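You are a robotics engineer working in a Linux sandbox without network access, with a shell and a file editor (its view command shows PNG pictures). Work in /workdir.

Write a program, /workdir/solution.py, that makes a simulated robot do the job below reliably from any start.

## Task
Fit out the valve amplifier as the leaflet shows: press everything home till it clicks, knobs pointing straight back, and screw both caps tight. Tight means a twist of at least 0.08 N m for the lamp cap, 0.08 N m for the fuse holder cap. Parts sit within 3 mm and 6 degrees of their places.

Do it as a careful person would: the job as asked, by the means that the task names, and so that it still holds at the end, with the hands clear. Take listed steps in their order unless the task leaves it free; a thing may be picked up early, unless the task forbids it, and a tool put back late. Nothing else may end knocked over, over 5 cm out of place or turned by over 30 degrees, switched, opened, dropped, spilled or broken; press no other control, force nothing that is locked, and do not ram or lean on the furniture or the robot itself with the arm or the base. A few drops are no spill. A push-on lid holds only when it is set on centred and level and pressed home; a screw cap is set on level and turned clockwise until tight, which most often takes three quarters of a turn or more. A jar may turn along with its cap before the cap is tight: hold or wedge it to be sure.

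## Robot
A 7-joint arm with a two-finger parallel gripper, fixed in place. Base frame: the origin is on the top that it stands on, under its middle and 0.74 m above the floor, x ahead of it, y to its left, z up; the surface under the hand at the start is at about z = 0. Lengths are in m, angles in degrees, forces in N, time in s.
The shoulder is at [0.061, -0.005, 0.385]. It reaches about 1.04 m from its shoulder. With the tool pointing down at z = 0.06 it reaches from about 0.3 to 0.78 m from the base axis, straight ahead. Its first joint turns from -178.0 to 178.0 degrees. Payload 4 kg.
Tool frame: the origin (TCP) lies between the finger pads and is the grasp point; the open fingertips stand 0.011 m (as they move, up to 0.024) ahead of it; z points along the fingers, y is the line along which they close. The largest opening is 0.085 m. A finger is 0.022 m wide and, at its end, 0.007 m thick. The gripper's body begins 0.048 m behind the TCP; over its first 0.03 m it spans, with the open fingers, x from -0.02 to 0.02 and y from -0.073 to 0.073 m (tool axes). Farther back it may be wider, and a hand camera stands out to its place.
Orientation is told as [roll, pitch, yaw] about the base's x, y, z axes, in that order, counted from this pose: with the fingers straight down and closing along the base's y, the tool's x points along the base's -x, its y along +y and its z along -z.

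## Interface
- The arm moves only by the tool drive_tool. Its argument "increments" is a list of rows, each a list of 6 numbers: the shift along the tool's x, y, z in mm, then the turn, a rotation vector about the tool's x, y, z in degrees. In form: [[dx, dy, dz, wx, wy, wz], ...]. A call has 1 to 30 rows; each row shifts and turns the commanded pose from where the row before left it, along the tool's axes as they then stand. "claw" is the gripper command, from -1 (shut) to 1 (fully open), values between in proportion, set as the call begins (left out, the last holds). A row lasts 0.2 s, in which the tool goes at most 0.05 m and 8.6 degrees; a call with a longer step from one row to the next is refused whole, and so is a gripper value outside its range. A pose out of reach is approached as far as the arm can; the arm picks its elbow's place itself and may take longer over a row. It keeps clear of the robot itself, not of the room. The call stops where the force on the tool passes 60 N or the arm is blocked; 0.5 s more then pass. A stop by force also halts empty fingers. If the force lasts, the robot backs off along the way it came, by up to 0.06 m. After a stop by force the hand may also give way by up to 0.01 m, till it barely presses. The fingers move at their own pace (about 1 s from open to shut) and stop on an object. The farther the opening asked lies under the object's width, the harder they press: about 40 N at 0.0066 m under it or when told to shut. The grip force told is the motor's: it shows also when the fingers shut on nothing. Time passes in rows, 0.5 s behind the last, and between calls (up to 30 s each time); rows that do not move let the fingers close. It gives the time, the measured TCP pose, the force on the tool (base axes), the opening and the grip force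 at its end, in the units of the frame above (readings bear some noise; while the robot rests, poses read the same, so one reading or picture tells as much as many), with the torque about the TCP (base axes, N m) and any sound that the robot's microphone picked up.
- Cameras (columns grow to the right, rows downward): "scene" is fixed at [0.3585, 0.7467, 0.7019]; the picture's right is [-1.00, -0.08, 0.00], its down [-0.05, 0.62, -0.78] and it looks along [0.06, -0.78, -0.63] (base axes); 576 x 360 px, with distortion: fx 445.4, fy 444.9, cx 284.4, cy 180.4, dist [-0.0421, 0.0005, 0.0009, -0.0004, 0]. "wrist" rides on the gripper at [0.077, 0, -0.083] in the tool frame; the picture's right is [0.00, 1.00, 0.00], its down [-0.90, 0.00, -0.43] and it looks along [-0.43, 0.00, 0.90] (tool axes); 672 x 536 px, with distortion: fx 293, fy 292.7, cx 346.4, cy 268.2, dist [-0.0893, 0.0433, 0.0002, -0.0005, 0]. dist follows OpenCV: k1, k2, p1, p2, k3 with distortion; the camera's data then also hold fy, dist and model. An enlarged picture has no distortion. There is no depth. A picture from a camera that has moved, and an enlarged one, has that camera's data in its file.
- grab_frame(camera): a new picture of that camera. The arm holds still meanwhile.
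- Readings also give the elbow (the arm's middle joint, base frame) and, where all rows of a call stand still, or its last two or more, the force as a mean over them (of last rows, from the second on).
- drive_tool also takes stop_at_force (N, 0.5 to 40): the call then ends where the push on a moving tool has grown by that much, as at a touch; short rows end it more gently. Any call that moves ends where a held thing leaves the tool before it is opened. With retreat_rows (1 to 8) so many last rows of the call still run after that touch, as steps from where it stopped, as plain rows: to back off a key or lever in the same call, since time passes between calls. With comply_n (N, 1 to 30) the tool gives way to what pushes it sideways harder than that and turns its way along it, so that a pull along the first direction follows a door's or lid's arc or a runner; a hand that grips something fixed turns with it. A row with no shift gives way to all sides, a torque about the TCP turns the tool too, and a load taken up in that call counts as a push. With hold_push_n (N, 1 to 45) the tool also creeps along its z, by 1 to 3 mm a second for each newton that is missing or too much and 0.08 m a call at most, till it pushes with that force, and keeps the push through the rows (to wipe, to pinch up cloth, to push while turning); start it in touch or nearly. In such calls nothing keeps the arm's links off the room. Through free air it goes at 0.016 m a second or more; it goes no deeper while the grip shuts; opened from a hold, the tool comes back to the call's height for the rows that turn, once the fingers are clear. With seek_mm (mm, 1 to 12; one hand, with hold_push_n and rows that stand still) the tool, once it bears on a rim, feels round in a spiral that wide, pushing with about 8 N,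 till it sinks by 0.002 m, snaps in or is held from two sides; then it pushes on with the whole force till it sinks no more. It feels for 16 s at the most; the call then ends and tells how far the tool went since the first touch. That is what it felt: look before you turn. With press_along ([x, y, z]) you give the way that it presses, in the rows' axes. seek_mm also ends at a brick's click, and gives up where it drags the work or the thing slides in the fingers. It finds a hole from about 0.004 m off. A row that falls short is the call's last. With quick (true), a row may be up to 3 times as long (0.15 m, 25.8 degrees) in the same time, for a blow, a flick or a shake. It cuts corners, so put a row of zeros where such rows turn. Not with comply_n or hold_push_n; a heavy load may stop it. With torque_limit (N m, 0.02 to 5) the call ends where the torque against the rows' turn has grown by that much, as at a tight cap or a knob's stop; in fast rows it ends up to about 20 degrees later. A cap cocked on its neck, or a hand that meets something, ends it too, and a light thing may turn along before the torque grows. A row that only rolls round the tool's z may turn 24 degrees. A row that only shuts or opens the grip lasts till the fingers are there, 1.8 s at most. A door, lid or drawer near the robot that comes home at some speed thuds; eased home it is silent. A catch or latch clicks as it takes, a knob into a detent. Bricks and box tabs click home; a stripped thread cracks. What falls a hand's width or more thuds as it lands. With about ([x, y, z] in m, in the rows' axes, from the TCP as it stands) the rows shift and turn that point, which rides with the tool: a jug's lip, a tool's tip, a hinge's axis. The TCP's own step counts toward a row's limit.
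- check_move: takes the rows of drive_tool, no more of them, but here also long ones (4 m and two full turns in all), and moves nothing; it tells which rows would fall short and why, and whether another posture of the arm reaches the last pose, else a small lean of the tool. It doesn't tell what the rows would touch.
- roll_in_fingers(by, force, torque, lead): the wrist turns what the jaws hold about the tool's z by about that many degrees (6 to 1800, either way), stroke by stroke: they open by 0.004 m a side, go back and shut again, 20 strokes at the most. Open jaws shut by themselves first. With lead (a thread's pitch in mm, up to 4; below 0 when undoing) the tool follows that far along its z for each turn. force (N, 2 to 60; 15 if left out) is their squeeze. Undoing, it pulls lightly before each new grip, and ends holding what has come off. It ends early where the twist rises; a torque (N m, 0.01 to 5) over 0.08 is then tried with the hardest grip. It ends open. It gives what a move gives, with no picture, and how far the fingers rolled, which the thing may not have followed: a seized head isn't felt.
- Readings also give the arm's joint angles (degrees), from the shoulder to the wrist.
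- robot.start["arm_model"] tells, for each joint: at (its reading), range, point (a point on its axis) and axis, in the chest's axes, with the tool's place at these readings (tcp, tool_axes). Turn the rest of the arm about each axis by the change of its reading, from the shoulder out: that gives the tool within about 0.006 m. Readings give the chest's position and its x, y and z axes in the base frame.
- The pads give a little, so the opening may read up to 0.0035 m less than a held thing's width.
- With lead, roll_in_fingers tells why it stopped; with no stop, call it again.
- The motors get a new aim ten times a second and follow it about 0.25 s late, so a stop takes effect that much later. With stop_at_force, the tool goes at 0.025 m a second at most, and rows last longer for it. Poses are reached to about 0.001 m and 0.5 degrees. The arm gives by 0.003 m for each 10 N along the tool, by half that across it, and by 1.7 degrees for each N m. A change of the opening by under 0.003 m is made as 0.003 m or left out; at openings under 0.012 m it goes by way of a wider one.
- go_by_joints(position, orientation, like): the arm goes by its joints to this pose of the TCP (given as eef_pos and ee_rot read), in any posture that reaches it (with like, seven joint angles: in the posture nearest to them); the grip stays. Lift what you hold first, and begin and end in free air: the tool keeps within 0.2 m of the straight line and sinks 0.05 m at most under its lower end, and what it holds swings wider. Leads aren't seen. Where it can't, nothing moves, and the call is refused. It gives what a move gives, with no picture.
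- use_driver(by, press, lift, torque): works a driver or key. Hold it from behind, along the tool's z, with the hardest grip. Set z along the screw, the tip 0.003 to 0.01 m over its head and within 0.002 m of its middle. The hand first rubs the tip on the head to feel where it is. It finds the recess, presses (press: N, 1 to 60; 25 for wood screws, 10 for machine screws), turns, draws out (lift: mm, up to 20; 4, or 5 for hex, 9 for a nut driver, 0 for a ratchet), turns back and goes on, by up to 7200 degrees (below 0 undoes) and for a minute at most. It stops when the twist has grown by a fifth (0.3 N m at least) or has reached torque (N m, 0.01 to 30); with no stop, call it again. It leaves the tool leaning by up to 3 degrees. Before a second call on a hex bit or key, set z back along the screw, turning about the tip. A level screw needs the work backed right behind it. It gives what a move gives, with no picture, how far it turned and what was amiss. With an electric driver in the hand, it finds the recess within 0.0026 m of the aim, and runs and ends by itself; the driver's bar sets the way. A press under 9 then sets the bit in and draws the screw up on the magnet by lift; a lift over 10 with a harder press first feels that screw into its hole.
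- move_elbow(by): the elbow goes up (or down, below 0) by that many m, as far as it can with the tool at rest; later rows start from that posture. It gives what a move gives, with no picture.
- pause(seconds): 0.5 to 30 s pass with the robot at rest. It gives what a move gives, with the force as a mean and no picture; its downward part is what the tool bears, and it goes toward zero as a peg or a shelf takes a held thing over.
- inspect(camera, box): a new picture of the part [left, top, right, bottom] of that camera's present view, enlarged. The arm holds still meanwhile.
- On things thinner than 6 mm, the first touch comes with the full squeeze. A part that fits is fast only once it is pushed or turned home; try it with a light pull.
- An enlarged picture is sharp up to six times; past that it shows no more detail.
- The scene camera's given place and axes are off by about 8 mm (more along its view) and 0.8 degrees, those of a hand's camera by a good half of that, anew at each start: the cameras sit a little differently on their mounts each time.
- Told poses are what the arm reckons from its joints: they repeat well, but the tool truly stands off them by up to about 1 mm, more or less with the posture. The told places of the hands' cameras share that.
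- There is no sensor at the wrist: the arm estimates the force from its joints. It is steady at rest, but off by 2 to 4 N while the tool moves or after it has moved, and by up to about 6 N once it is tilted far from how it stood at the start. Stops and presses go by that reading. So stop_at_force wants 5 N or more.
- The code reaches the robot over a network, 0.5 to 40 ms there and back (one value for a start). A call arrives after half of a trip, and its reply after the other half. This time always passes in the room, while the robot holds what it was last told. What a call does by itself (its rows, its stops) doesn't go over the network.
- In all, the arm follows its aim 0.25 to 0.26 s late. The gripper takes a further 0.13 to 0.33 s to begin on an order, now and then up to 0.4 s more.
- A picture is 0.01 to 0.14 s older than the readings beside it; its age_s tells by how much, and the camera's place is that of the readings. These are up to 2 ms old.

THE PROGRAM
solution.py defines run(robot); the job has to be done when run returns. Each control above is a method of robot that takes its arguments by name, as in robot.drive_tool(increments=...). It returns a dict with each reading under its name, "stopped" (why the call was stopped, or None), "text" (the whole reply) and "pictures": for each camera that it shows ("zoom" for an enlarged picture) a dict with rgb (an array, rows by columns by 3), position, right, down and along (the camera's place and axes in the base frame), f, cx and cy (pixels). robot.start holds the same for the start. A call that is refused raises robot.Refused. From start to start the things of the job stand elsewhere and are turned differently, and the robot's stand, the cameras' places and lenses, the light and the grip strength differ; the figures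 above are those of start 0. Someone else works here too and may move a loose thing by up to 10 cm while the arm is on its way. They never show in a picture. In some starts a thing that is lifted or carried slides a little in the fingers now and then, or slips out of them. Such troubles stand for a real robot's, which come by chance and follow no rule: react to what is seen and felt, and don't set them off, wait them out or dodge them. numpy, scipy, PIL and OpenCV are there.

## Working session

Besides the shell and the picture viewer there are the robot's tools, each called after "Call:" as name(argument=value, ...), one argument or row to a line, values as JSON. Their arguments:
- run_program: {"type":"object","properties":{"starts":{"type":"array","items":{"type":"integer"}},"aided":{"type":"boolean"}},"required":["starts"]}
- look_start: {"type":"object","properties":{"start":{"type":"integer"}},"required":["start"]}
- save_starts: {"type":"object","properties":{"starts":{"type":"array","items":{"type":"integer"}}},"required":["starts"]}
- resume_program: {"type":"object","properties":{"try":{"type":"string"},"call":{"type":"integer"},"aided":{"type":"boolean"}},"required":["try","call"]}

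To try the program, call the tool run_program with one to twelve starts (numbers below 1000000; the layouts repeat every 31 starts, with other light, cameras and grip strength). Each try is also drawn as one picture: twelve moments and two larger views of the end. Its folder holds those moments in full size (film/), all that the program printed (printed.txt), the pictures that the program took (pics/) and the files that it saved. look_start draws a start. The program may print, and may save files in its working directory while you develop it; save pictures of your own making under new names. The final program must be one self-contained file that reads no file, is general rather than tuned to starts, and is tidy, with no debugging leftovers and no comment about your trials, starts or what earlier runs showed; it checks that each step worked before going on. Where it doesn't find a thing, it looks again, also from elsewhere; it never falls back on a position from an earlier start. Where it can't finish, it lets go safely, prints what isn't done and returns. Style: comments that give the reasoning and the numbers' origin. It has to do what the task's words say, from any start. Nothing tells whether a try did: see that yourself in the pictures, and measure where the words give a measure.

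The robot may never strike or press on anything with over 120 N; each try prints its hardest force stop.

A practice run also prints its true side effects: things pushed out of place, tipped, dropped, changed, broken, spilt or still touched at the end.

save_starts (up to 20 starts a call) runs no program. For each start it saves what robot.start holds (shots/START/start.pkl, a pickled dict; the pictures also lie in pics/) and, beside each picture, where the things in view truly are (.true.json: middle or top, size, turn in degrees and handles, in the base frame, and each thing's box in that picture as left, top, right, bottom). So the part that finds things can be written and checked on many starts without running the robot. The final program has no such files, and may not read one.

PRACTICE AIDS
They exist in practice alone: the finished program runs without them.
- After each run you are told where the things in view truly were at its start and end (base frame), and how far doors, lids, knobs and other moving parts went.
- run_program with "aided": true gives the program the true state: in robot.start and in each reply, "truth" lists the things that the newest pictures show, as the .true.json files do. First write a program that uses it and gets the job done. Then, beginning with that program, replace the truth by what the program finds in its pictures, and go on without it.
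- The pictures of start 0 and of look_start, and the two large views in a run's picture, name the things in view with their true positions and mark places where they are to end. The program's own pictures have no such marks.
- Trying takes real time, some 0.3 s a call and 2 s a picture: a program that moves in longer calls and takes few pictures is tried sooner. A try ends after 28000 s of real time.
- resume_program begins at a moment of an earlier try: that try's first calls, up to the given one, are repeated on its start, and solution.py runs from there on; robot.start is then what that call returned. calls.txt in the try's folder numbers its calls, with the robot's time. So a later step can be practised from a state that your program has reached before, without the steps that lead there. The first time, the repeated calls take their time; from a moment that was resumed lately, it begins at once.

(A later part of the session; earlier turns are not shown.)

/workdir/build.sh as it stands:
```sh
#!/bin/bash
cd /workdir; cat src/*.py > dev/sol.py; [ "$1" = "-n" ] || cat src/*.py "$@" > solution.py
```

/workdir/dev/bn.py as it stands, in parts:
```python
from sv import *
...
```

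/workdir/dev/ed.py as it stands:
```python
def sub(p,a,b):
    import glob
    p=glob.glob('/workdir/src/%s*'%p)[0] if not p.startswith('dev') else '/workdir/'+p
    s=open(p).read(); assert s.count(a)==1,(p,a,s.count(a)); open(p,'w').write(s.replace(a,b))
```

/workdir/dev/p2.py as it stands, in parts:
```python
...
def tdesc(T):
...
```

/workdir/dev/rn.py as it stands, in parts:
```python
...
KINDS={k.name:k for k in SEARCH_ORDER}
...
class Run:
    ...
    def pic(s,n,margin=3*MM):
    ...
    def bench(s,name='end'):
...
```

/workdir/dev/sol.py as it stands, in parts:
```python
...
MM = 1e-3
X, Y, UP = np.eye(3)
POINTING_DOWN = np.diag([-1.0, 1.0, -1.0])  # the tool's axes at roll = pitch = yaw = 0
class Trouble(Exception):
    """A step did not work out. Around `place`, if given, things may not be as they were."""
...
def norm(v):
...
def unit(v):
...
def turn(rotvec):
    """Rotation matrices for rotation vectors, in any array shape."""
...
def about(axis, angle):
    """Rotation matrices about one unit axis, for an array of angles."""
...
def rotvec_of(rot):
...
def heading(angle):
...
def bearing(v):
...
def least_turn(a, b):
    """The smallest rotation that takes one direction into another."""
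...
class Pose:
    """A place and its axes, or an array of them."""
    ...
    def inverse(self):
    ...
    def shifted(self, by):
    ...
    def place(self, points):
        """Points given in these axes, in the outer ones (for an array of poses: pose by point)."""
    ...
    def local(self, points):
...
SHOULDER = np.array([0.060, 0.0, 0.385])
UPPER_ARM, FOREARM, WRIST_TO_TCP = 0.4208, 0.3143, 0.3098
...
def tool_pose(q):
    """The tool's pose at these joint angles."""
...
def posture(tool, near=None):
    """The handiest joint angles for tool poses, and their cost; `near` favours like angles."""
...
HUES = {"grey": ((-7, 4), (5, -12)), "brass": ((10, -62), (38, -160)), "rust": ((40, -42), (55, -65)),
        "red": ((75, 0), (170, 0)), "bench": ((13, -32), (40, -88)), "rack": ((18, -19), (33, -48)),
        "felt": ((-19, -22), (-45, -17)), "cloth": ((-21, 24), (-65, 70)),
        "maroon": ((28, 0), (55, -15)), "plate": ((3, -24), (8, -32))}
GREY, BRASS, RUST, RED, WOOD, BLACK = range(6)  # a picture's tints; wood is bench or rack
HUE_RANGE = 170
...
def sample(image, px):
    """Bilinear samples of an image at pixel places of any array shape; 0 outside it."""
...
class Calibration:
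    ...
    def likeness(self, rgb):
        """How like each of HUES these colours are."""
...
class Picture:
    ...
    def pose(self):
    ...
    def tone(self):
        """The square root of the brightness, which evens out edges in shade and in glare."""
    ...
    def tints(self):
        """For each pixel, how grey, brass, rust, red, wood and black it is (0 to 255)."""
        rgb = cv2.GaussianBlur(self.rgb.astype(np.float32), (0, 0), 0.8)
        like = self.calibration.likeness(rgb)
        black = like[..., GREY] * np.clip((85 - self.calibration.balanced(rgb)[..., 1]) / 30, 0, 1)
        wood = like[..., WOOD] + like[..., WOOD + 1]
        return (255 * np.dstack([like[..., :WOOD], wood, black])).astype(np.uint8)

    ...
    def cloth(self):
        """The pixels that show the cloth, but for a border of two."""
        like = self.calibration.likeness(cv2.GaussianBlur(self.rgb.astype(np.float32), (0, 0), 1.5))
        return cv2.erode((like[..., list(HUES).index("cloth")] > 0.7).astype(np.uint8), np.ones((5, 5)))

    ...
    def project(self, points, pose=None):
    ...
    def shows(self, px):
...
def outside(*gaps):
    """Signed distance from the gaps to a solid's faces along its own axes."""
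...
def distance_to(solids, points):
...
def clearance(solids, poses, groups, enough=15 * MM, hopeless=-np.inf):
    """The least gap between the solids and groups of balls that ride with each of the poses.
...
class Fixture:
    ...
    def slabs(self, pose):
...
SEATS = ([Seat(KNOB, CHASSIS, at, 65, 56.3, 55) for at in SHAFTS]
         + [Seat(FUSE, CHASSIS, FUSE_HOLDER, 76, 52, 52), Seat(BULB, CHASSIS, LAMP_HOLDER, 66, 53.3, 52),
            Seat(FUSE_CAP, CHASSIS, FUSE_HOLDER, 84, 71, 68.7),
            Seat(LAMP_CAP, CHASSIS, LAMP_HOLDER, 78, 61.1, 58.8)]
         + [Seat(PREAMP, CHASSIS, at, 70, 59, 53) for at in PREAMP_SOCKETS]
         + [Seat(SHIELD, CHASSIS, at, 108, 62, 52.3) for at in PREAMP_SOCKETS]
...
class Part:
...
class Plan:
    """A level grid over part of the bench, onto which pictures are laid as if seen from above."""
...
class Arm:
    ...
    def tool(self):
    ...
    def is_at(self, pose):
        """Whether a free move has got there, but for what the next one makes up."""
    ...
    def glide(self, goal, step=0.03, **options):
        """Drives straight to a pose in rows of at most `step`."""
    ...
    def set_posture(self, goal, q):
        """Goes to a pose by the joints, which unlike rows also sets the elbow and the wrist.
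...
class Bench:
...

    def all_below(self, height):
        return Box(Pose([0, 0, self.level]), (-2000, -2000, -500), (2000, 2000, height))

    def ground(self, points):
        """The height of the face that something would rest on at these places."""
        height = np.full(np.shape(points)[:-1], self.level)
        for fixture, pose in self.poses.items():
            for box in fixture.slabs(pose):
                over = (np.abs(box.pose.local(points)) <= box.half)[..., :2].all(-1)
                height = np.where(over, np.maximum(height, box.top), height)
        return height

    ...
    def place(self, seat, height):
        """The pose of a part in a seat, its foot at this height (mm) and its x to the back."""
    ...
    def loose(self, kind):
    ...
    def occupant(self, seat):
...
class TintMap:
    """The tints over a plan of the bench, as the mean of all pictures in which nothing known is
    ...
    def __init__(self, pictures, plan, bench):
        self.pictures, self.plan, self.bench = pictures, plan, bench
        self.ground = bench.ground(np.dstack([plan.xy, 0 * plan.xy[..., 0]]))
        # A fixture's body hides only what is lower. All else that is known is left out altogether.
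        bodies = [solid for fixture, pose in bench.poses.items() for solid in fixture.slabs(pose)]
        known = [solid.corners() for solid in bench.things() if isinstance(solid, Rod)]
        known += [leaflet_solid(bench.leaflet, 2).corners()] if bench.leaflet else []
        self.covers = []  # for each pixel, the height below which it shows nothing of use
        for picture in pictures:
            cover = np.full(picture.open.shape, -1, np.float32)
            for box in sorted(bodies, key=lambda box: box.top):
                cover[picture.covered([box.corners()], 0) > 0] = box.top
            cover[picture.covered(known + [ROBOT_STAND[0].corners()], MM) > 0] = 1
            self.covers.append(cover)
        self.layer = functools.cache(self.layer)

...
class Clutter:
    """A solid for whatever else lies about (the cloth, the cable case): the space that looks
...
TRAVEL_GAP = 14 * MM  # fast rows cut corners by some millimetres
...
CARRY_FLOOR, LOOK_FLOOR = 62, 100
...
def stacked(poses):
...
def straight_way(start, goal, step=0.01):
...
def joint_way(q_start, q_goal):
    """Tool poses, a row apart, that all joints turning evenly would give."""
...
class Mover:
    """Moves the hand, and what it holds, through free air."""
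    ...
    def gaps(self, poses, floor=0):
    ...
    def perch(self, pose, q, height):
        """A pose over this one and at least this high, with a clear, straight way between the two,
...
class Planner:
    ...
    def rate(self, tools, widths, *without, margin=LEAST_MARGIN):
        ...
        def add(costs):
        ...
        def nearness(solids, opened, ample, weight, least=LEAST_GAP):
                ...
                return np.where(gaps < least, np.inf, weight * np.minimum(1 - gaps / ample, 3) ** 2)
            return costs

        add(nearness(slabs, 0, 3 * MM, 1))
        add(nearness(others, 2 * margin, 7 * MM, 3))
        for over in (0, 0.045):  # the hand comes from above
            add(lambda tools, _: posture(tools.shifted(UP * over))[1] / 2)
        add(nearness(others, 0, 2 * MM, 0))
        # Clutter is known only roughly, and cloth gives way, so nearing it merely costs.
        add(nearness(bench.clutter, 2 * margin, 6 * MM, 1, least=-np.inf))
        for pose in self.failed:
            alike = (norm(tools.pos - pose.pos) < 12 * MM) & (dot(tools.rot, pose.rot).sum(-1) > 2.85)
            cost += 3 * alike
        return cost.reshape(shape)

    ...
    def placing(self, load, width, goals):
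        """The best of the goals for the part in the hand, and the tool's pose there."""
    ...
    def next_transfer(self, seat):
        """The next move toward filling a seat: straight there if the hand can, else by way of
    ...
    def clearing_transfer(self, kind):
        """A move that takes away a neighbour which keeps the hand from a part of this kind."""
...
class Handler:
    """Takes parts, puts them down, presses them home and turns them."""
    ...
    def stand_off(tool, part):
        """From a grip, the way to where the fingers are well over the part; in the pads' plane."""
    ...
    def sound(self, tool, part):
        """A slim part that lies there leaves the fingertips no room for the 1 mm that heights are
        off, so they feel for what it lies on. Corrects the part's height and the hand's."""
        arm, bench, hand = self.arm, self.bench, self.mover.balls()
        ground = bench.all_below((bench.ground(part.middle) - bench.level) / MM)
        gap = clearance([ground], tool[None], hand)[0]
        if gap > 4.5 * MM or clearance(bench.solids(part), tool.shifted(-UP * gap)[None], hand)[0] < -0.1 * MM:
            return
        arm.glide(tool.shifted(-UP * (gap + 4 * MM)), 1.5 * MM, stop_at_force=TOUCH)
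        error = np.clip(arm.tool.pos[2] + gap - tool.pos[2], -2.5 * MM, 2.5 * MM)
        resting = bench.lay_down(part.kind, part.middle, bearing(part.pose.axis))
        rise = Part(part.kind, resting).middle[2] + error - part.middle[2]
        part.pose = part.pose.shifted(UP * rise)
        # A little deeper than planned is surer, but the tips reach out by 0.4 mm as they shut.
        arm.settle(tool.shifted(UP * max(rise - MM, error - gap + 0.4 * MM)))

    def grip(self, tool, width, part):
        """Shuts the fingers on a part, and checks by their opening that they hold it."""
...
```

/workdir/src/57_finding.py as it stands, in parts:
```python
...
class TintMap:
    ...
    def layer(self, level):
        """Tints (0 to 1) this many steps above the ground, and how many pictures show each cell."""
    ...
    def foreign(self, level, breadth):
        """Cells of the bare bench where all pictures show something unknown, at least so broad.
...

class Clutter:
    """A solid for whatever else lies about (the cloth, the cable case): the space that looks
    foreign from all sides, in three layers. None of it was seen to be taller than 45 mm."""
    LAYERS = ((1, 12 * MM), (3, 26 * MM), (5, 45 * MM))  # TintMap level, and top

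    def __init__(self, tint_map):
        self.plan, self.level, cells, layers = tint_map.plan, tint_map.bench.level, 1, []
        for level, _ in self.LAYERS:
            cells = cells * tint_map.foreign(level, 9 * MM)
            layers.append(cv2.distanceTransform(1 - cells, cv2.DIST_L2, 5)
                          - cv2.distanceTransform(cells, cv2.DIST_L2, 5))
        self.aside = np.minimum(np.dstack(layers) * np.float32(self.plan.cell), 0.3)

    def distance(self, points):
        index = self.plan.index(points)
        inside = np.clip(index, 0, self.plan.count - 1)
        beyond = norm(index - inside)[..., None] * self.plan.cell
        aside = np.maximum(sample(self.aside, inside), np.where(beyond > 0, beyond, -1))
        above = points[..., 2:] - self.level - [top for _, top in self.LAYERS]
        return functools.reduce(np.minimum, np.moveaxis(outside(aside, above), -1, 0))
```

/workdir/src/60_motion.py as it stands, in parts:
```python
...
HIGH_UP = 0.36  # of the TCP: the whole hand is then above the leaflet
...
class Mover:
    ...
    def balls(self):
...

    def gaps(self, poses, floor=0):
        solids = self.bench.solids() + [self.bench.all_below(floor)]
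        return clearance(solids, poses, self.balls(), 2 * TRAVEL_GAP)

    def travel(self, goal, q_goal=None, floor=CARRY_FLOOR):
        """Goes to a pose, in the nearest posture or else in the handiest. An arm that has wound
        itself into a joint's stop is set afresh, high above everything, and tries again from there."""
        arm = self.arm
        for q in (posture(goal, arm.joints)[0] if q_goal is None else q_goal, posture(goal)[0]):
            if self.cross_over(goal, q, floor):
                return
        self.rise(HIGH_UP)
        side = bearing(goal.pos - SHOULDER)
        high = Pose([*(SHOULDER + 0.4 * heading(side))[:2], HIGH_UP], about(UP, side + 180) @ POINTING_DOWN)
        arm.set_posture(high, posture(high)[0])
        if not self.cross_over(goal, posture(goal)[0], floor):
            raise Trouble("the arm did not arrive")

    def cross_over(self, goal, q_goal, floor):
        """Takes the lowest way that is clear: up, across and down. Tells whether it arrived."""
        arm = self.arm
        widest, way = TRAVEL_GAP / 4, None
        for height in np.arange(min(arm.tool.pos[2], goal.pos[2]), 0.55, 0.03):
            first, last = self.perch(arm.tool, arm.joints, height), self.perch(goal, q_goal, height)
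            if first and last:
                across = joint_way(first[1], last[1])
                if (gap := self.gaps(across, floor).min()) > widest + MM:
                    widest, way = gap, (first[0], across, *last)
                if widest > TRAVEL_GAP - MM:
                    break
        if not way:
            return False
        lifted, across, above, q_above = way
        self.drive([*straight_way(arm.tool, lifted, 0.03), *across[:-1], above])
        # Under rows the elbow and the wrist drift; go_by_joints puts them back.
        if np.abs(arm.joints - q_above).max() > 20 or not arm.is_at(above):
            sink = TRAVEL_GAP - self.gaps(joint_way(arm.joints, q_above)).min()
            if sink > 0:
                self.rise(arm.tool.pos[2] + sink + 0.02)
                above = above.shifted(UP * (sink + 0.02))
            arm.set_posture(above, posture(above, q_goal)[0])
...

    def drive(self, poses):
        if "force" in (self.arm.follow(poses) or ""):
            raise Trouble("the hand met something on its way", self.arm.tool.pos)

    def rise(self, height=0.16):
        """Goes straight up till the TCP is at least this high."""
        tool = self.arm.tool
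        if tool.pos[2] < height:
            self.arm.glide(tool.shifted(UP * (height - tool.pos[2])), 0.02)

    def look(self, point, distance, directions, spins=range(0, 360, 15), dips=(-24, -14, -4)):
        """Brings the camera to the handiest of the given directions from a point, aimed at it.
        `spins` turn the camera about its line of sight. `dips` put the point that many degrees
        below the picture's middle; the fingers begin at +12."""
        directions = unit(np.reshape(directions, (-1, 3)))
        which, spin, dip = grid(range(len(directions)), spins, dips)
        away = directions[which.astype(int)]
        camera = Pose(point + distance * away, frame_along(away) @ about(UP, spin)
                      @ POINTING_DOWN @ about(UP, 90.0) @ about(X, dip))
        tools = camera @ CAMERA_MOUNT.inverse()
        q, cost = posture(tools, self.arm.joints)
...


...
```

```bash
cd /workdir/dev; cat > g2.py <<'E'
# cloth height by plane sweep
from rn import *
out=[]
for name in sys.argv[1:]:
    R=Run(name)
    wides=[n for n,f in R.files.items() if 'wrist' in f and n<450]
    P=[R.pic(n) for n in wides]
    P=[p for p in P if p.cloth.mean()>0.02]
    x,y=np.meshgrid(np.arange(0.5,0.08,-0.002),np.arange(-0.15,-0.62,-0.002),indexing='ij')
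    zs=np.arange(0,0.14,0.004); S=[]
    T=[]
    for p in P:
        t=p.tone().mean(-1); t=t-cv2.GaussianBlur(t,(0,0),5); T.append(t)
    C=[]
    for z in zs:
        pts=np.dstack([x,y,0*x+z]); a=0;b=0;n=0;c=0
        for p,t in zip(P,T):
            px=p.project(pts); sh=p.shows(px)&(p.pose.local(pts)[...,2]>0.03); v=sample(t,px)*sh
            v=v/np.sqrt(cv2.GaussianBlur(v*v,(0,0),5)+1e-3)
            a=a+v;b=b+v*v;n=n+sh; c=c+sh*sample(p.cloth,px)
        S.append(cv2.GaussianBlur(((a*a-b)/np.maximum(n*(n-1),2)).astype(np.float32),(0,0),4)); C.append(c/np.maximum(n,1))
    S=np.array(S); k=S.argmax(0); h=zs[k]; ok=(S.max(0)>0.3)&(np.take_along_axis(np.array(C),k[None],0)[0]>0.7)
    print(name,len(P),np.percentile(h[ok],[10,50,90,98]).round(3))
    im=cv2.applyColorMap((h/0.12*255).clip(0,255).astype(np.uint8),cv2.COLORMAP_JET); im[~ok]=255; out.append(im)
cv2.imwrite('../view/b.png',cv2.resize(np.hstack(out),None,fx=1.3,fy=1.3))
E
python3 g2.py 24:12 24:28 24:14 24:3
```

```text
24:12 10 [0.032 0.064 0.124 0.128]
24:28 6 [0.012 0.056 0.112 0.128]
24:14 20 [0.032 0.064 0.128 0.132]
24:3 19 [0.028 0.056 0.072 0.132]
```

View /workdir/view/b.png

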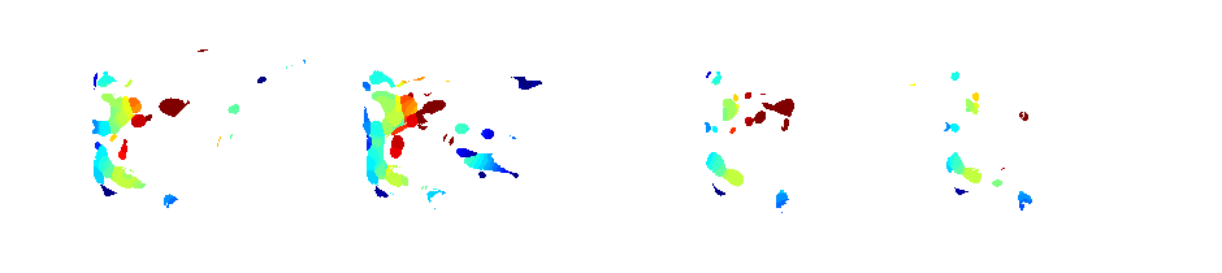

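```bash
cd /workdir/dev; cat > g3.py <<'E'
from rn import *
class FakeArm:
    def __init__(s,q,w): s.joints=np.array(q,float); s.tool=tool_pose(s.joints); s.width=w
def case(run,snap,q0,w,qg,load=True):
    R=Run(run); b=R.bench(snap); m=Mover(FakeArm(q0,w),b)
    if load and b.st['load']: m.load=Part(KINDS[b.st['load'][0]],Pose(*b.st['load'][1]))
    return m,tool_pose(np.array(qg,float)),np.array(qg,float)
def dump(m,goal,qg):
    arm=m.arm; print('from',arm.tool.pos.round(3),'to',goal.pos.round(3))
    for h in np.arange(min(arm.tool.pos[2],goal.pos[2]),0.55,0.03):
        row=[]
        for pose,q in((arm.tool,arm.joints),(goal,qg)):
            righting=rotvec_of(least_turn(pose.axis,-UP)); t=[]
            for share in(0,0.3,0.6,1):
                over=Pose([*pose.pos[:2],max(h,pose.pos[2])],turn(share*righting)@pose.rot); qo,c=posture(over,q)
                g=m.gaps(stacked([pose,straight_way(pose,over,0.03)]))
                t.append(('I' if not np.isfinite(c) else 'Q' if np.abs(qo-q).max()>=80 else 'G' if g.min()<=min(g[0],TRAVEL_GAP)-2*MM else '+'))
            row.append(''.join(t))
        f,l=m.perch(arm.tool,arm.joints,h),m.perch(goal,qg,h)
        print('%.2f'%h,row,f and l and round(m.gaps(joint_way(f[1],l[1]),CARRY_FLOOR).min()*1e3))
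if __name__=='__main__':
    dump(*case('24:7','t0700',[-87,89,-3,135,-100,64,-148],0.029,[35,39,-5,105,-19,50,-40]))
    dump(*case('24:3','t0799',[36,55,4,90,-38,74,-26],0.041,[40,71,-11,141,93,60,142]))
E
python3 g3.py
```

```text
from [ 0.36  -0.127  0.05 ] to [0.303 0.312 0.171]
0.05 ['+IIQ', '+++G'] -35
0.08 ['+IIQ', '+++G'] -24
0.11 ['+IIQ', '+++G'] -23
0.14 ['IIIQ', '+++G'] None
0.17 ['IIIQ', '+++G'] None
0.20 ['IIIQ', '++++'] None
0.23 ['IIQQ', '++++'] None
0.26 ['IIQQ', '++++'] None
0.29 ['IIQQ', '++++'] None
0.32 ['IIQQ', '++++'] None
0.35 ['IQQQ', '++++'] None
0.38 ['IQQQ', '++++'] None
0.41 ['IQQQ', '++++'] None
0.44 ['QQQQ', '++++'] None
0.47 ['QQQQ', '++++'] None
0.50 ['QQQQ', '++++'] None
0.53 ['QQQQ', '++++'] None
from [0.283 0.355 0.154] to [ 0.325 -0.044  0.076]
0.08 ['++++', '+IIQ'] -21
0.11 ['++++', 'IIIQ'] None
0.14 ['++++', 'IIIQ'] None
0.17 ['++++', 'IIIQ'] None
0.20 ['++++', 'IIIQ'] None
0.23 ['++++', 'IIQQ'] None
0.26 ['++++', 'IIQQ'] None
0.29 ['++++', 'IQQQ'] None
0.32 ['++++', 'QQQQ'] None
0.35 ['++++', 'QQQQ'] None
0.38 ['++++', 'QQQQ'] None
0.41 ['++++', 'QQQQ'] None
0.44 ['++++', 'QQQQ'] None
0.47 ['++++', 'QQQQ'] None
0.50 ['++++', 'QQQQ'] None
0.53 ['++++', 'QQQQ'] None
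```

```bash
cd /workdir/dev; cat f3.py | head -40; cat p2.py; python3 - <<'E'
from ed import sub
sub('25','''GREY, BRASS, RUST, RED, WOOD, BLACK = range(6)  # a picture's tints; wood is bench or rack''','''GREY, BRASS, RUST, RED, WOOD, BLACK, CLOTH = range(7)  # a picture's tints; wood is bench or rack''')
sub('25','''        """For each pixel, how grey, brass, rust, red, wood and black it is (0 to 255)."""''','''        """For each pixel, how much it has of each tint (0 to 255)."""''')
sub('25','''        wood = like[..., WOOD] + like[..., WOOD + 1]
        return (255 * np.dstack([like[..., :WOOD], wood, black])).astype(np.uint8)''','''        bench, rack, cloth = (like[..., list(HUES).index(hue)] for hue in ("bench", "rack", "cloth"))
        return (255 * np.dstack([like[..., :WOOD], bench + rack, black, cloth])).astype(np.uint8)''')
sub('25','''        like = self.calibration.likeness(cv2.GaussianBlur(self.rgb.astype(np.float32), (0, 0), 1.5))
        return cv2.erode((like[..., list(HUES).index("cloth")] > 0.7).astype(np.uint8), np.ones((5, 5)))''','''        smooth = cv2.GaussianBlur(self.tints[..., CLOTH], (0, 0), 1.3)
        return cv2.erode((smooth > 165).astype(np.uint8), np.ones((5, 5)))''')
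s=open('../src/57_finding.py').read()
i=s.index('class Clutter:')
s=s[:i]+'''class Clutter:
    """A solid for whatever else lies about: the space that looks foreign from all sides, in three
    layers. That covers the cable case. The cloth is a heap besides, which the hand can throw over:
    in stereo it rises from 40 mm at its hem to 130 mm, at about 45 degrees."""
    LAYERS = ((1, 12 * MM), (3, 26 * MM), (5, 45 * MM))  # TintMap level, and top
    HEM, PEAK = 45 * MM, 140 * MM
    BEYOND = 0.15  # how far what the plan's border cuts off is taken to go on

    def __init__(self, tint_map):
        self.plan, self.level, layers = tint_map.plan, tint_map.bench.level, []
        for level, _ in self.LAYERS:
            layers.append(tint_map.foreign(level, 9 * MM) * (layers[-1] if layers else 1))
        patches = cv2.connectedComponents(layers[-1])[1]
        cloth = np.bincount(patches.ravel(), tint_map.layer(3)[0][..., CLOTH].ravel() - 0.4) > 0
        layers.append(layers[-1] * cloth[patches])
        aside = [cv2.distanceTransform(1 - cells, cv2.DIST_L2, 5) - cv2.distanceTransform(cells, cv2.DIST_L2, 5)
                 for cells in layers]
        self.aside = np.minimum(np.dstack(aside) * np.float32(self.plan.cell), 0.3)

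    def distance(self, points):
        index = self.plan.index(points)
        inside = np.clip(index, 0, self.plan.count - 1)
        beyond = norm(index - inside)[..., None] * self.plan.cell - self.BEYOND
        *layers, hem = np.moveaxis(np.maximum(sample(self.aside, inside), beyond), -1, 0)
        height = points[..., 2] - self.level
        heap = np.maximum(outside(hem, height - self.PEAK), (hem + height - self.HEM) / np.sqrt(2))
        return functools.reduce(np.minimum, [outside(aside, height - top)
                                             for aside, (_, top) in zip(layers, self.LAYERS)], heap)


'''
open('../src/57_finding.py','w').write(s)
E
cd ..; ./build.sh -n; grep -n "class Plan" -A32 src/40_vision.py
```

```text
# re-score all recorded examinations
from rn import *
import re
for d in sorted(glob.glob('../runs/023_*/')+glob.glob('../runs/022_*/'))[int(sys.argv[1])::2]:
    r=d[8:11]+':'+re.search(r'start(\d+)',d)[1]
    try: R=Run(r); b=R.bench()
    except Exception as e: continue
    if not b.poses: continue
    others=[s for f,p in b.poses.items() for s in f.solids(p)]; seen=[]; out=[]
    L=open(d+'log.txt').read().split('\n')
    for l in open(d+'ev.txt'):
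        m=re.match(r'(\d+) \S+ examine (.*?) \((\S+) (\S+) (\S+)\) (up|LY)(-?\d+)\S* (\d+/\d+) (ok|NO)',l)
        if not m: continue
        n=int(m[1]); kind=KINDS[m[2]]; mid=np.array([float(m[k]) for k in (3,4,5)])*MM
        if mid[2]>0.1 or sum(norm(mid-s)<0.01 for s in seen)>0: continue
        seen.append(mid)
        ns=[k for k in sorted(R.files) if k<=n][-3:]; Ps=[R.pic(k) for k in ns]
        pose=b.lay_down(kind,mid,float(m[7])) if m[6]=='LY' else Pose(mid-UP*kind.length/2*MM)
        S=fit_either_way(Ps,kind,pose,b,others,(0,-4,4))
        out.append('%s%s %s>%d/%d=%d'%(m[2][:4],'*'*(m[9]=='ok'),m[8],S.edges*100,S.tints*100,100*S.edges*S.tints**.25)+('@%d,%d'%tuple(mid[:2]*1e3) if m[9]=='NO' and S.edges*S.tints**.25>.33 else ''))
    print(r,' | '.join(out),flush=True)
from rn import *
import bn,sv
def pdesc(p): return '%s %s %s'%(p.kind.name,'(%d %d %d)'%tuple(p.middle*1e3),'up' if p.upright else 'LY%.0f'%(bearing(p.pose.axis)))
def tdesc(T):
    if not T: return None
    tool=T.part.pose@T.grip
    if not T.goals: return '%s c%.1f DRAG %s tilt%.0f'%(T.part.kind.name,T.cost,(T.drag[:2]*1e3).round(),angle_between(tool.axis,-UP))
    g=T.goals[0]
    return '%s c%.1f %sa%.0f h%.0f tilt%.0f -> %s'%(T.part.kind.name+'*'*int(T.part.lying),T.cost,'END ' if abs(T.grip.rot[2,1])>.7 else '',angle_between(T.grip.axis,-UP),T.grip.place([0,0,tip_reach(T.width)])[2]*1e3,angle_between(tool.axis,-UP),'seat' if g.seat and g.seat.fixture is CHASSIS else 'stand' if g.pose.axis[2]>.7 else 'lay')
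def simulate(b,name,show=4):
    pl=Planner(b); t0=time.time()
    for seat in SEATS:
        out=[]
        if b.occupant(seat): continue
        while not b.occupant(seat) and len(out)<6:
            t=time.time(); T=pl.next_transfer(seat) or pl.clearing_transfer(seat.kind); out.append('%s t%.0f'%(tdesc(T),time.time()-t))
            if not T: break
            if not T.goals: T.part.pose=T.part.pose.shifted(T.drag); continue
            b.parts.remove(T.part); g,tool=pl.placing(Part(T.part.kind,T.grip.inverse()),T.width,T.goals); b.parts.append(T.part); T.part.pose=g.pose
            if g.seat is seat: T.part.seat=seat; T.part.pose=b.place(seat,seat.home)
        if not b.occupant(seat): p=b.loose(seat.kind)[0]; p.seat=seat; p.pose=b.place(seat,seat.home)
        if len(out)>1 or not T or T.cost>show: print(name,SEATS.index(seat),' | '.join(out),flush=True)
if __name__=='__main__':
  for s in sys.argv[1:]:
    if ':' in s: R=Run(s.split('/')[0]); b=R.bench(s.split('/')[1])
    else:
        s=int(s); b=bn.loadbench(s); _,raw,pic=sv.loadrun(s); b.leaflet=search_leaflet([pic(i) for i in range(7)],b.row())
    simulate(b,s)
109:class Plan:
110-    """A level grid over part of the bench, onto which pictures are laid as if seen from above."""
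111-
112-    def __init__(self, middle, half, cell):
113-        self.middle, self.cell, self.low = middle, cell, middle[:2] - half
114-        self.count = int(round(2 * half / cell))
115-        steps = np.arange(self.count) * cell
116-        self.xy = self.low + np.stack(np.meshgrid(steps, steps), -1)
117-
118-    def index(self, points):
119-        """Column and row (as fractions) of points."""
120-        return (np.asarray(points)[..., :2] - self.low) / self.cell
121-
122-    def lay(self, picture, z):
123-        """The picture's tones on the level plane at this height, and where it shows that plane."""
124-        px = picture.project(np.dstack([self.xy, np.full(self.xy.shape[:2], z)]))
125-        blur = 0.4 * self.cell / max(picture.pixel_size(np.r_[self.xy.mean((0, 1)), z]), 1e-5)
126-        tone = cv2.GaussianBlur(picture.tone(), (0, 0), np.clip(blur, 0.1, 3))
127-        return sample(tone, px), picture.shows(px)
128-
129-    def edge_field(self, pictures, z):
130-        """Mean edge direction of the pictures on a plane, as a vector of twice the angle (so an
131-        edge's sign does not count). Its length nears 1 for any clear edge, whatever the contrast."""
132-        total, views = 0, 0
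133-        for picture in pictures:
134-            tone, seen = self.lay(picture, z)
135-            seen = cv2.erode(seen.astype(np.uint8), np.ones((5, 5)))
136-            dx, dy = (cv2.Sobel(tone, -1, *order, scale=1 / 8) for order in ((1, 0), (0, 1)))
137-            xx, xy, yy = dot(dx, dx), dot(dx, dy), dot(dy, dy)
138-            total = total + np.dstack([xx - yy, 2 * xy]) * (seen / (xx + yy + 0.25 ** 2))[..., None]
139-            views = views + seen
140-        return (total / np.maximum(views, min(len(pictures), 1.5))[..., None]).astype(np.float32)
141-
```

```bash
cd /workdir/dev; python3 - <<'E'
from ed import sub
sub('57','''    BEYOND = 0.15  # how far what the plan's border cuts off is taken to go on
''','''    BEYOND = np.array([0, 0, 0, 0.2])  # how far each layer, and the heap, may go on past the plan
''')
sub('57','''        beyond = norm(index - inside)[..., None] * self.plan.cell - self.BEYOND
        *layers, hem = np.moveaxis(np.maximum(sample(self.aside, inside), beyond), -1, 0)
''','''        beyond = norm(index - inside)[..., None] * self.plan.cell - self.BEYOND
        *layers, hem = np.moveaxis(np.maximum(sample(self.aside, inside), np.where(beyond > 0, beyond, -1)), -1, 0)
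''')
sub('65','''        # Clutter is known only roughly, and cloth gives way, so nearing it merely costs.
        add(nearness(bench.clutter, 2 * margin, 6 * MM, 1, least=-np.inf))''','''        # Clutter is known only roughly, and rather too large, so some overlap merely costs.
        add(nearness(bench.clutter, 2 * margin, 6 * MM, 1, least=-18 * MM))''')
s=open('../src/60_motion.py').read()
i=s.index('    def gaps(self, poses, floor=0):'); j=s.index('    def drive(self, poses):')
s=s[:i]+'''    def gaps(self, poses, floor=0):
        solids = self.bench.solids() + self.bench.clutter + [self.bench.all_below(floor)]
        return clearance(solids, poses, self.balls(), 2 * TRAVEL_GAP)

    def travel(self, goal, q_goal=None, floor=CARRY_FLOOR):
        """Goes to a pose, in the nearest posture or else in the handiest. An arm that has wound
        itself into a joint's stop is set afresh, high above everything, and tries again from there."""
        arm = self.arm
        for q in (posture(goal, arm.joints)[0] if q_goal is None else q_goal, posture(goal)[0]):
            if self.cross_over(goal, q, floor):
                return
        self.rise(HIGH_UP)
        side = bearing(arm.tool.pos + goal.pos - 2 * SHOULDER)
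        high = Pose([*(SHOULDER + 0.4 * heading(side))[:2], HIGH_UP], about(UP, side + 180) @ POINTING_DOWN)
        if not self.cross_over(high, posture(high)[0], floor) and arm.tool.pos[2] > HIGH_UP - 0.1:
            arm.set_posture(high, posture(high)[0])
        if not self.cross_over(goal, posture(goal)[0], floor):
            raise Trouble("the arm did not arrive")

    def find_way(self, goal, q_goal, floor):
        """The lowest way that is clear, as the pose to go up to, the poses across, and the pose and
        posture to come down from; or None. Either end rises only as far as it can."""
        arm = self.arm
        first, last = (arm.tool, arm.joints), (goal, q_goal)
        widest, way = TRAVEL_GAP / 4, None
        for height in np.arange(min(arm.tool.pos[2], goal.pos[2]), 0.55, 0.03):
            first = self.perch(arm.tool, arm.joints, height) or first
            last = self.perch(goal, q_goal, height) or last
            across = joint_way(first[1], last[1])
            if (gap := self.gaps(across, floor).min()) > widest + MM:
                widest, way = gap, (first[0], across, *last)
            if widest > TRAVEL_GAP - MM:
                break
        return way

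    def cross_over(self, goal, q_goal, floor):
        """Goes up, across and down. Tells whether it arrived."""
        arm = self.arm
        if not (np.isfinite(posture(goal)[1]) and (way := self.find_way(goal, q_goal, floor))):
            return False
        lifted, across, above, q_above = way
        self.drive([*straight_way(arm.tool, lifted, 0.03), *across[:-1], above])
        # Under rows the elbow and the wrist drift; go_by_joints puts them back.
        if np.abs(arm.joints - q_above).max() > 20 or not arm.is_at(above):
            sink = TRAVEL_GAP - self.gaps(joint_way(arm.joints, q_above)).min()
            if sink > 0 and (higher := self.perch(goal, q_goal, above.pos[2] + sink + 0.02)):
                self.rise(arm.tool.pos[2] + sink + 0.02)
                above, q_above = higher
            arm.set_posture(above, q_above)
        if arm.is_at(above) and not (norm(above.pos - goal.pos) < 1e-6 and arm.is_at(goal)):
            self.drive(list(straight_way(arm.tool, goal, 0.03)))
        return arm.is_at(goal)

    def perch(self, pose, q, height):
        """A pose over this one and at least this high, with a clear, straight way between the two,
        and its posture; or None. The wrist must not come too near the shoulder, so a leaning tool
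        is righted, or drawn outward, as far as need be."""
        rise, righting = max(height - pose.pos[2], 0), rotvec_of(least_turn(pose.axis, -UP))
        outward = unit((pose.pos - WRIST_TO_TCP * pose.axis - SHOULDER) * [1, 1, 0])
        for out, share in itertools.product((0, 0.4, 0.8), (0, 0.3, 0.6, 1)):
            over = Pose(pose.pos + rise * UP + out * min(rise, 0.2) * outward, turn(share * righting) @ pose.rot)
            way = straight_way(pose, over, 0.03)
            q_way, costs = posture(way, q)
            if np.isfinite(costs).all() and np.abs(np.diff([q, *q_way], axis=0)).max() < 60:
                gaps = self.gaps(stacked([pose, way]))
                if gaps.min() > min(gaps[0], TRAVEL_GAP) - 2 * MM:
                    return over, q_way[-1]
        return None

'''+s[j:]
i=s.index('    def rise(self'); j=s.index('    def look(self')
s=s[:i]+'''    def rise(self, height=0.16):
        """Goes up till the TCP is at least this high."""
        arm = self.arm
        if arm.tool.pos[2] < height:
            over = self.perch(arm.tool, arm.joints, height)
            arm.glide(over[0] if over else arm.tool.shifted(UP * (height - arm.tool.pos[2])), 0.02)

'''+s[j:]
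open('../src/60_motion.py','w').write(s)
sub('55','''    def all_below(self, height):''','''    def slabs(self):
        """The solids whose level tops things can rest on."""
        return [self.all_below(0)] + [box for fixture, pose in self.poses.items() for box in fixture.slabs(pose)]

    def all_below(self, height):''')
sub('55','''        for fixture, pose in self.poses.items():
            for box in fixture.slabs(pose):
                over = (np.abs(box.pose.local(points)) <= box.half)[..., :2].all(-1)
                height = np.where(over, np.maximum(height, box.top), height)
''','''        for box in self.slabs():
            over = (np.abs(box.pose.local(points)) <= box.half)[..., :2].all(-1)
            height = np.where(over, np.maximum(height, box.top), height)
''')
sub('57','''        bodies = [solid for fixture, pose in bench.poses.items() for solid in fixture.slabs(pose)]
''','''        bodies = bench.slabs()[1:]
''')
sub('80','''        ground = bench.all_below((bench.ground(part.middle) - bench.level) / MM)
        gap = clearance([ground], tool[None], hand)[0]
        if gap > 4.5 * MM or clearance(bench.solids(part), tool.shifted(-UP * gap)[None], hand)[0] < -0.1 * MM:
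            return
''','''        drops = np.arange(0, 4.6, 0.1) * MM
        gap = drops[clearance(bench.slabs(), tool.shifted(-np.outer(drops, UP)), hand) < 0].min(initial=1)
        if gap == 1 or clearance(bench.solids(part), tool.shifted(-UP * gap)[None], hand)[0] < -0.2 * MM:
            return
''')
E
cd ..; ./build.sh -n; cd dev; cat > g4.py <<'E'
# rebuild clutter from recorded study pictures, and show it
from rn import *
import re
def studies(R):
    ev=open(R.d+'ev.txt').read()
    out=[]
    for m in re.finditer(r'^(\d+) \S+ study \((\S+) (\S+)\)',ev,re.M):
        n=int(m[1]); ns=[k for k in sorted(R.files) if k<=n][-8:]; out.append((np.array([float(m[2])*MM,float(m[3])*MM,0.015]),ns))
    return out
def rebuild(R,b,most=2):
    b.clutter=[]
    s=sorted(glob.glob(R.d+'s0*.pkl'))[0][-9:-4]; b0=R.bench(s)
    for mid,ns in studies(R)[:most]:
        b.clutter.append(Clutter(TintMap([R.pic(n) for n in ns],Plan(mid,0.26,2*MM),b0)))
    return b
if __name__=='__main__':
    ims=[]
    for name in sys.argv[1:]:
        R=Run(name); b=rebuild(R,R.bench(sorted(glob.glob(R.d+'s0*.pkl'))[0][-9:-4]))
        xs,ys=np.meshgrid(np.arange(0.7,-0.15,-0.003),np.arange(1.0,-0.75,-0.003),indexing='ij'); h=0*xs
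        for z in np.arange(0.005,0.15,0.01): h[distance_to(b.clutter,np.dstack([xs,ys,0*xs+z]))<0]=z
        im=cv2.applyColorMap((h/0.15*255).astype(np.uint8),cv2.COLORMAP_JET); im[h==0]=255
        im[distance_to(b.solids()[1:],np.dstack([xs,ys,0*xs+0.004]))<0]=(150,150,150); cv2.putText(im,name,(5,20),0,0.6,(0,0,0)); ims.append(im)
    cv2.imwrite('../view/b.png',np.vstack([np.hstack(ims[i:i+2]) for i in range(0,len(ims),2)]))
E
python3 g4.py 24:12 24:28 24:14 24:3 24:7 22:5 22:9 22:17
```

```text
(no output)
```

View /workdir/view/b.png

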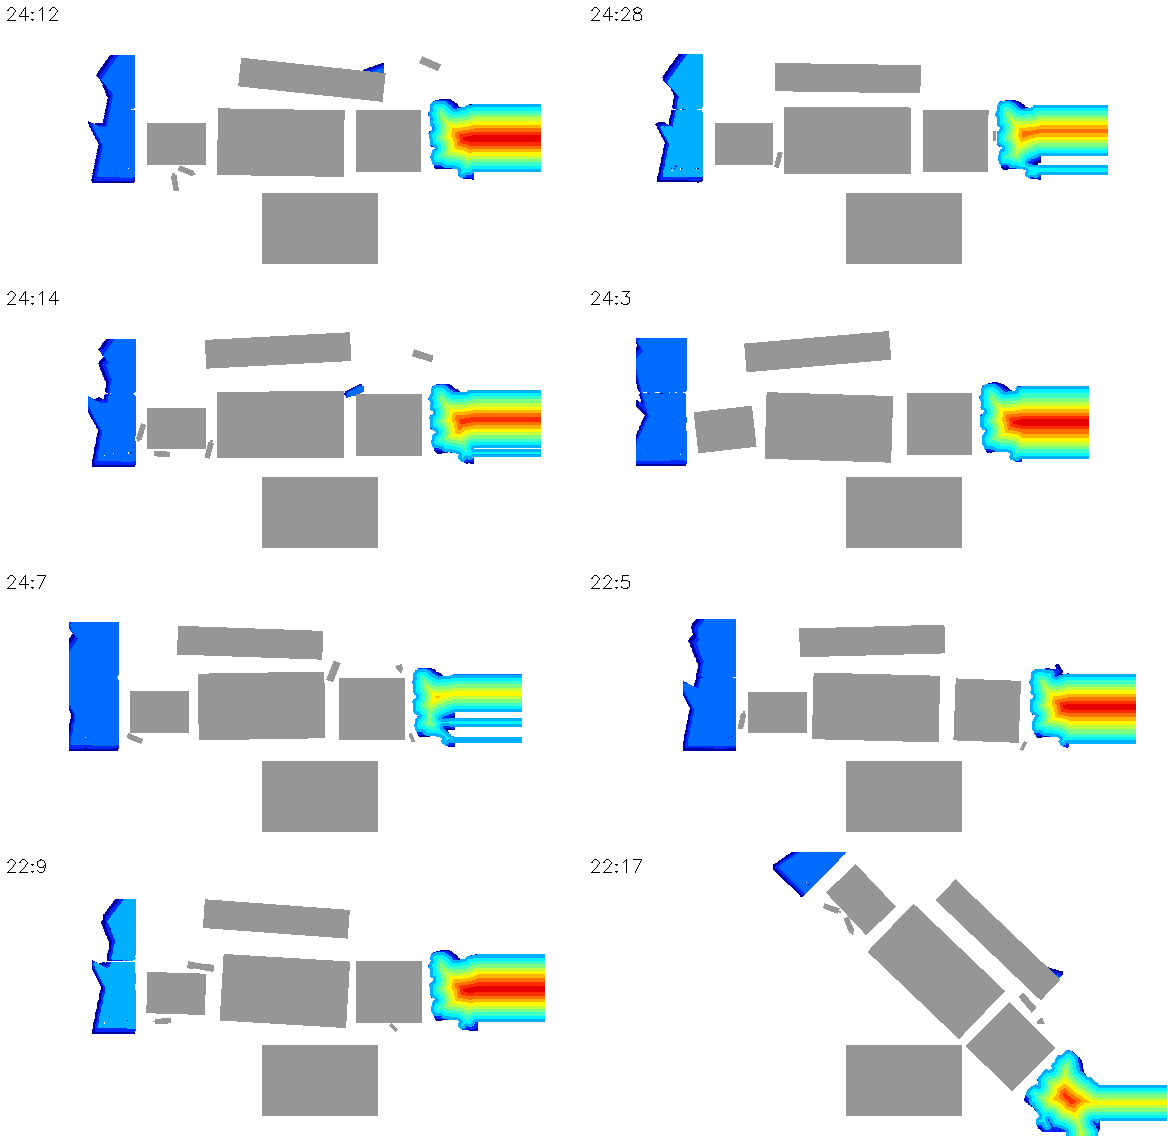

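```bash
cd /workdir/dev; python3 - <<'E'
from ed import sub
sub('57','''        layers.append(layers[-1] * cloth[patches])
''','''        heap = np.zeros_like(layers[-1])
        if cloth[1:].any():  # folds hide parts of it, hence the hull; the layers tell its hem better
            cv2.fillConvexPoly(heap, cv2.convexHull(cv2.findNonZero(layers[-1] * cloth[patches])), 1)
            heap = cv2.erode(cv2.dilate(heap, np.ones((9, 9))), np.ones((21, 21)))
        layers.append(heap)
''')
sub('57','''    HEM, PEAK = 45 * MM, 140 * MM
''','''    HEM, PEAK = 58 * MM, 140 * MM  # the heap's height 12 mm inside the hem, and its greatest
''')
E
cd ..; ./build.sh -n; cd dev; python3 g4.py 24:12 24:28 24:14 24:3 24:7 22:5 22:9 22:17
cat > p3.py <<'E'
# planner + way finding simulation with rebuilt clutter
from g4 import *
from p2 import tdesc
class FakeArm:
    def __init__(s,q,w): s.set(q); s.width=w
    def set(s,q): s.joints=np.array(q,float); s.tool=tool_pose(s.joints)
def simulate(b,name,show=6):
    pl=Planner(b); arm=FakeArm([14.5,34.6,-24.2,86.3,15.2,62.5,138.1],0.04); m=Mover(arm,b); log=[]
    def go(goal):
        t=time.time()
        for k,q in enumerate((posture(goal,arm.joints)[0],posture(goal)[0])):
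            w=m.find_way(goal,q,CARRY_FLOOR)
            if w: break
        arm.set(q); log.append(time.time()-t)
        return '' if w and not k else ' (2nd)' if w else ' NOWAY'
    for seat in SEATS:
        out=[]
        if b.occupant(seat): continue
        while not b.occupant(seat) and len(out)<6:
            t=time.time(); T=pl.next_transfer(seat) or pl.clearing_transfer(seat.kind); out.append('%s t%.0f'%(tdesc(T),time.time()-t))
            if not T: break
            tool=T.part.pose@T.grip; arm.width=T.width+0.008; out[-1]+=go(tool.shifted(Handler.stand_off(tool,T.part)))
            if not T.goals: T.part.pose=T.part.pose.shifted(T.drag); continue
            arm.set(posture(tool.shifted(UP*0.02),arm.joints)[0]); arm.width=T.width
            b.parts.remove(T.part); m.load=Part(T.part.kind,T.grip.inverse()); g,tool=pl.placing(m.load,T.width,T.goals)
            out[-1]+=go(tool.shifted(UP*(0.025 if not g.seat else (g.seat.mouth+14)*MM-g.pose.pos[2]))); m.load=None
            b.parts.append(T.part); T.part.pose=g.pose; arm.set(posture(tool.shifted(Handler.stand_off(tool,T.part)),arm.joints)[0])
            if g.seat is seat: T.part.seat=seat; T.part.pose=b.place(seat,seat.home)
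        if not b.occupant(seat) and b.loose(seat.kind): p=b.loose(seat.kind)[0]; p.seat=seat; p.pose=b.place(seat,seat.home)
        o=' | '.join(out)
        if not T or len(out)>2 or 'NOWAY' in o or '2nd' in o or max(map(float,re.findall(r' c(\d+\.\d)',o)))>show: print(name,SEATS.index(seat),o,flush=True)
    print(name,'way cpu mean %.2f max %.2f'%(np.mean(log),max(log)),flush=True)
if __name__=='__main__':
  for name in sys.argv[1:]:
    R=Run(name); simulate(rebuild(R,R.bench(sorted(glob.glob(R.d+'s0*.pkl'))[0][-9:-4])),name)
E
(python3 p3.py 24:12 24:28 24:14 24:3 > /tmp/a.txt 2>&1 & python3 p3.py 24:7 24:2 24:8 24:11 > /tmp/b.txt 2>&1; wait); cat /tmp/a.txt /tmp/b.txt
python3 - <<'E'
from g3 import *
for c in (('24:7','t0700',[-87,89,-3,135,-100,64,-148],0.029,[35,39,-5,105,-19,50,-40]),('24:3','t0799',[36,55,4,90,-38,74,-26],0.041,[40,71,-11,141,93,60,142]),('24:7','t0700',[-121,90,-44,145,-135,17,-118],0.029,[35,39,-5,105,-19,50,-40])):
    R=Run(c[0]); import pickle
    m,g,q=case(*c); m.bench.clutter=[]; w=m.find_way(g,q,62); print(w and (w[0].pos.round(3),len(w[1]),w[2].pos.round(3)))
E
```

```text
24:12 7 bulb* c9.3 a90 h29 tilt3 -> lay t3 | bulb* c6.3 a45 h14 tilt43 -> seat t4
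24:12 12 preamp valve* c7.2 a90 h14 tilt15 -> lay t4 | preamp valve* c3.3 a37 h31 tilt53 -> seat t1
24:12 way cpu mean 0.11 max 0.26
24:28 7 bulb* c16.5 END a90 h14 tilt15 -> lay t4 | bulb* c5.6 a30 h14 tilt58 -> seat t3
24:28 12 preamp valve* c9.7 END a90 h28 tilt8 -> lay t4 | preamp valve* c3.8 a45 h38 tilt45 -> seat t1
24:28 way cpu mean 0.11 max 0.26
24:14 11 preamp valve* c6.4 END a90 h27 tilt2 -> lay t7 | preamp valve* c3.1 a37 h27 tilt53 -> seat t1
24:14 12 preamp valve* c10.1 END a90 h27 tilt8 -> lay t3 | preamp valve* c3.3 a37 h31 tilt53 -> seat t0
24:14 15 None t0
24:14 way cpu mean 0.11 max 0.37
24:3 7 bulb* c11.1 a90 h26 tilt3 -> lay t6 | bulb* c5.6 a30 h14 tilt58 -> seat t3
24:3 way cpu mean 0.10 max 0.25
24:7 7 bulb* c9.7 a90 h0 tilt3 -> lay t5 | bulb* c5.3 a30 h14 tilt58 -> seat t3
24:7 way cpu mean 0.14 max 0.56
24:2 7 bulb c11.3 DRAG [45.  0.] tilt15 t4 | bulb* c8.2 a90 h24 tilt2 -> lay t5 | bulb* c6.3 a45 h14 tilt43 -> seat t4
24:2 12 preamp valve* c7.2 END a90 h27 tilt1 -> lay t4 | preamp valve* c3.5 a37 h31 tilt53 -> seat t1
24:2 way cpu mean 0.10 max 0.22
24:8 12 preamp valve* c6.5 END a90 h27 tilt0 -> lay t4 | preamp valve* c3.3 a37 h31 tilt53 -> seat t0
24:8 way cpu mean 0.13 max 0.34
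24:11 7 bulb* c13.9 END a90 h15 tilt15 -> lay t4 | bulb* c5.6 a30 h14 tilt58 -> seat t3
24:11 12 preamp valve* c7.8 a90 h7 tilt15 -> lay t3 | preamp valve* c3.5 a37 h31 tilt53 -> seat t1
24:11 way cpu mean 0.11 max 0.26
(array([ 0.366, -0.175,  0.17 ]), 46, array([0.303, 0.312, 0.53 ]))
(array([0.283, 0.355, 0.166]), 40, array([ 0.349, -0.016,  0.166]))
(array([ 0.359, -0.13 ,  0.149]), 46, array([0.303, 0.312, 0.539]))
```

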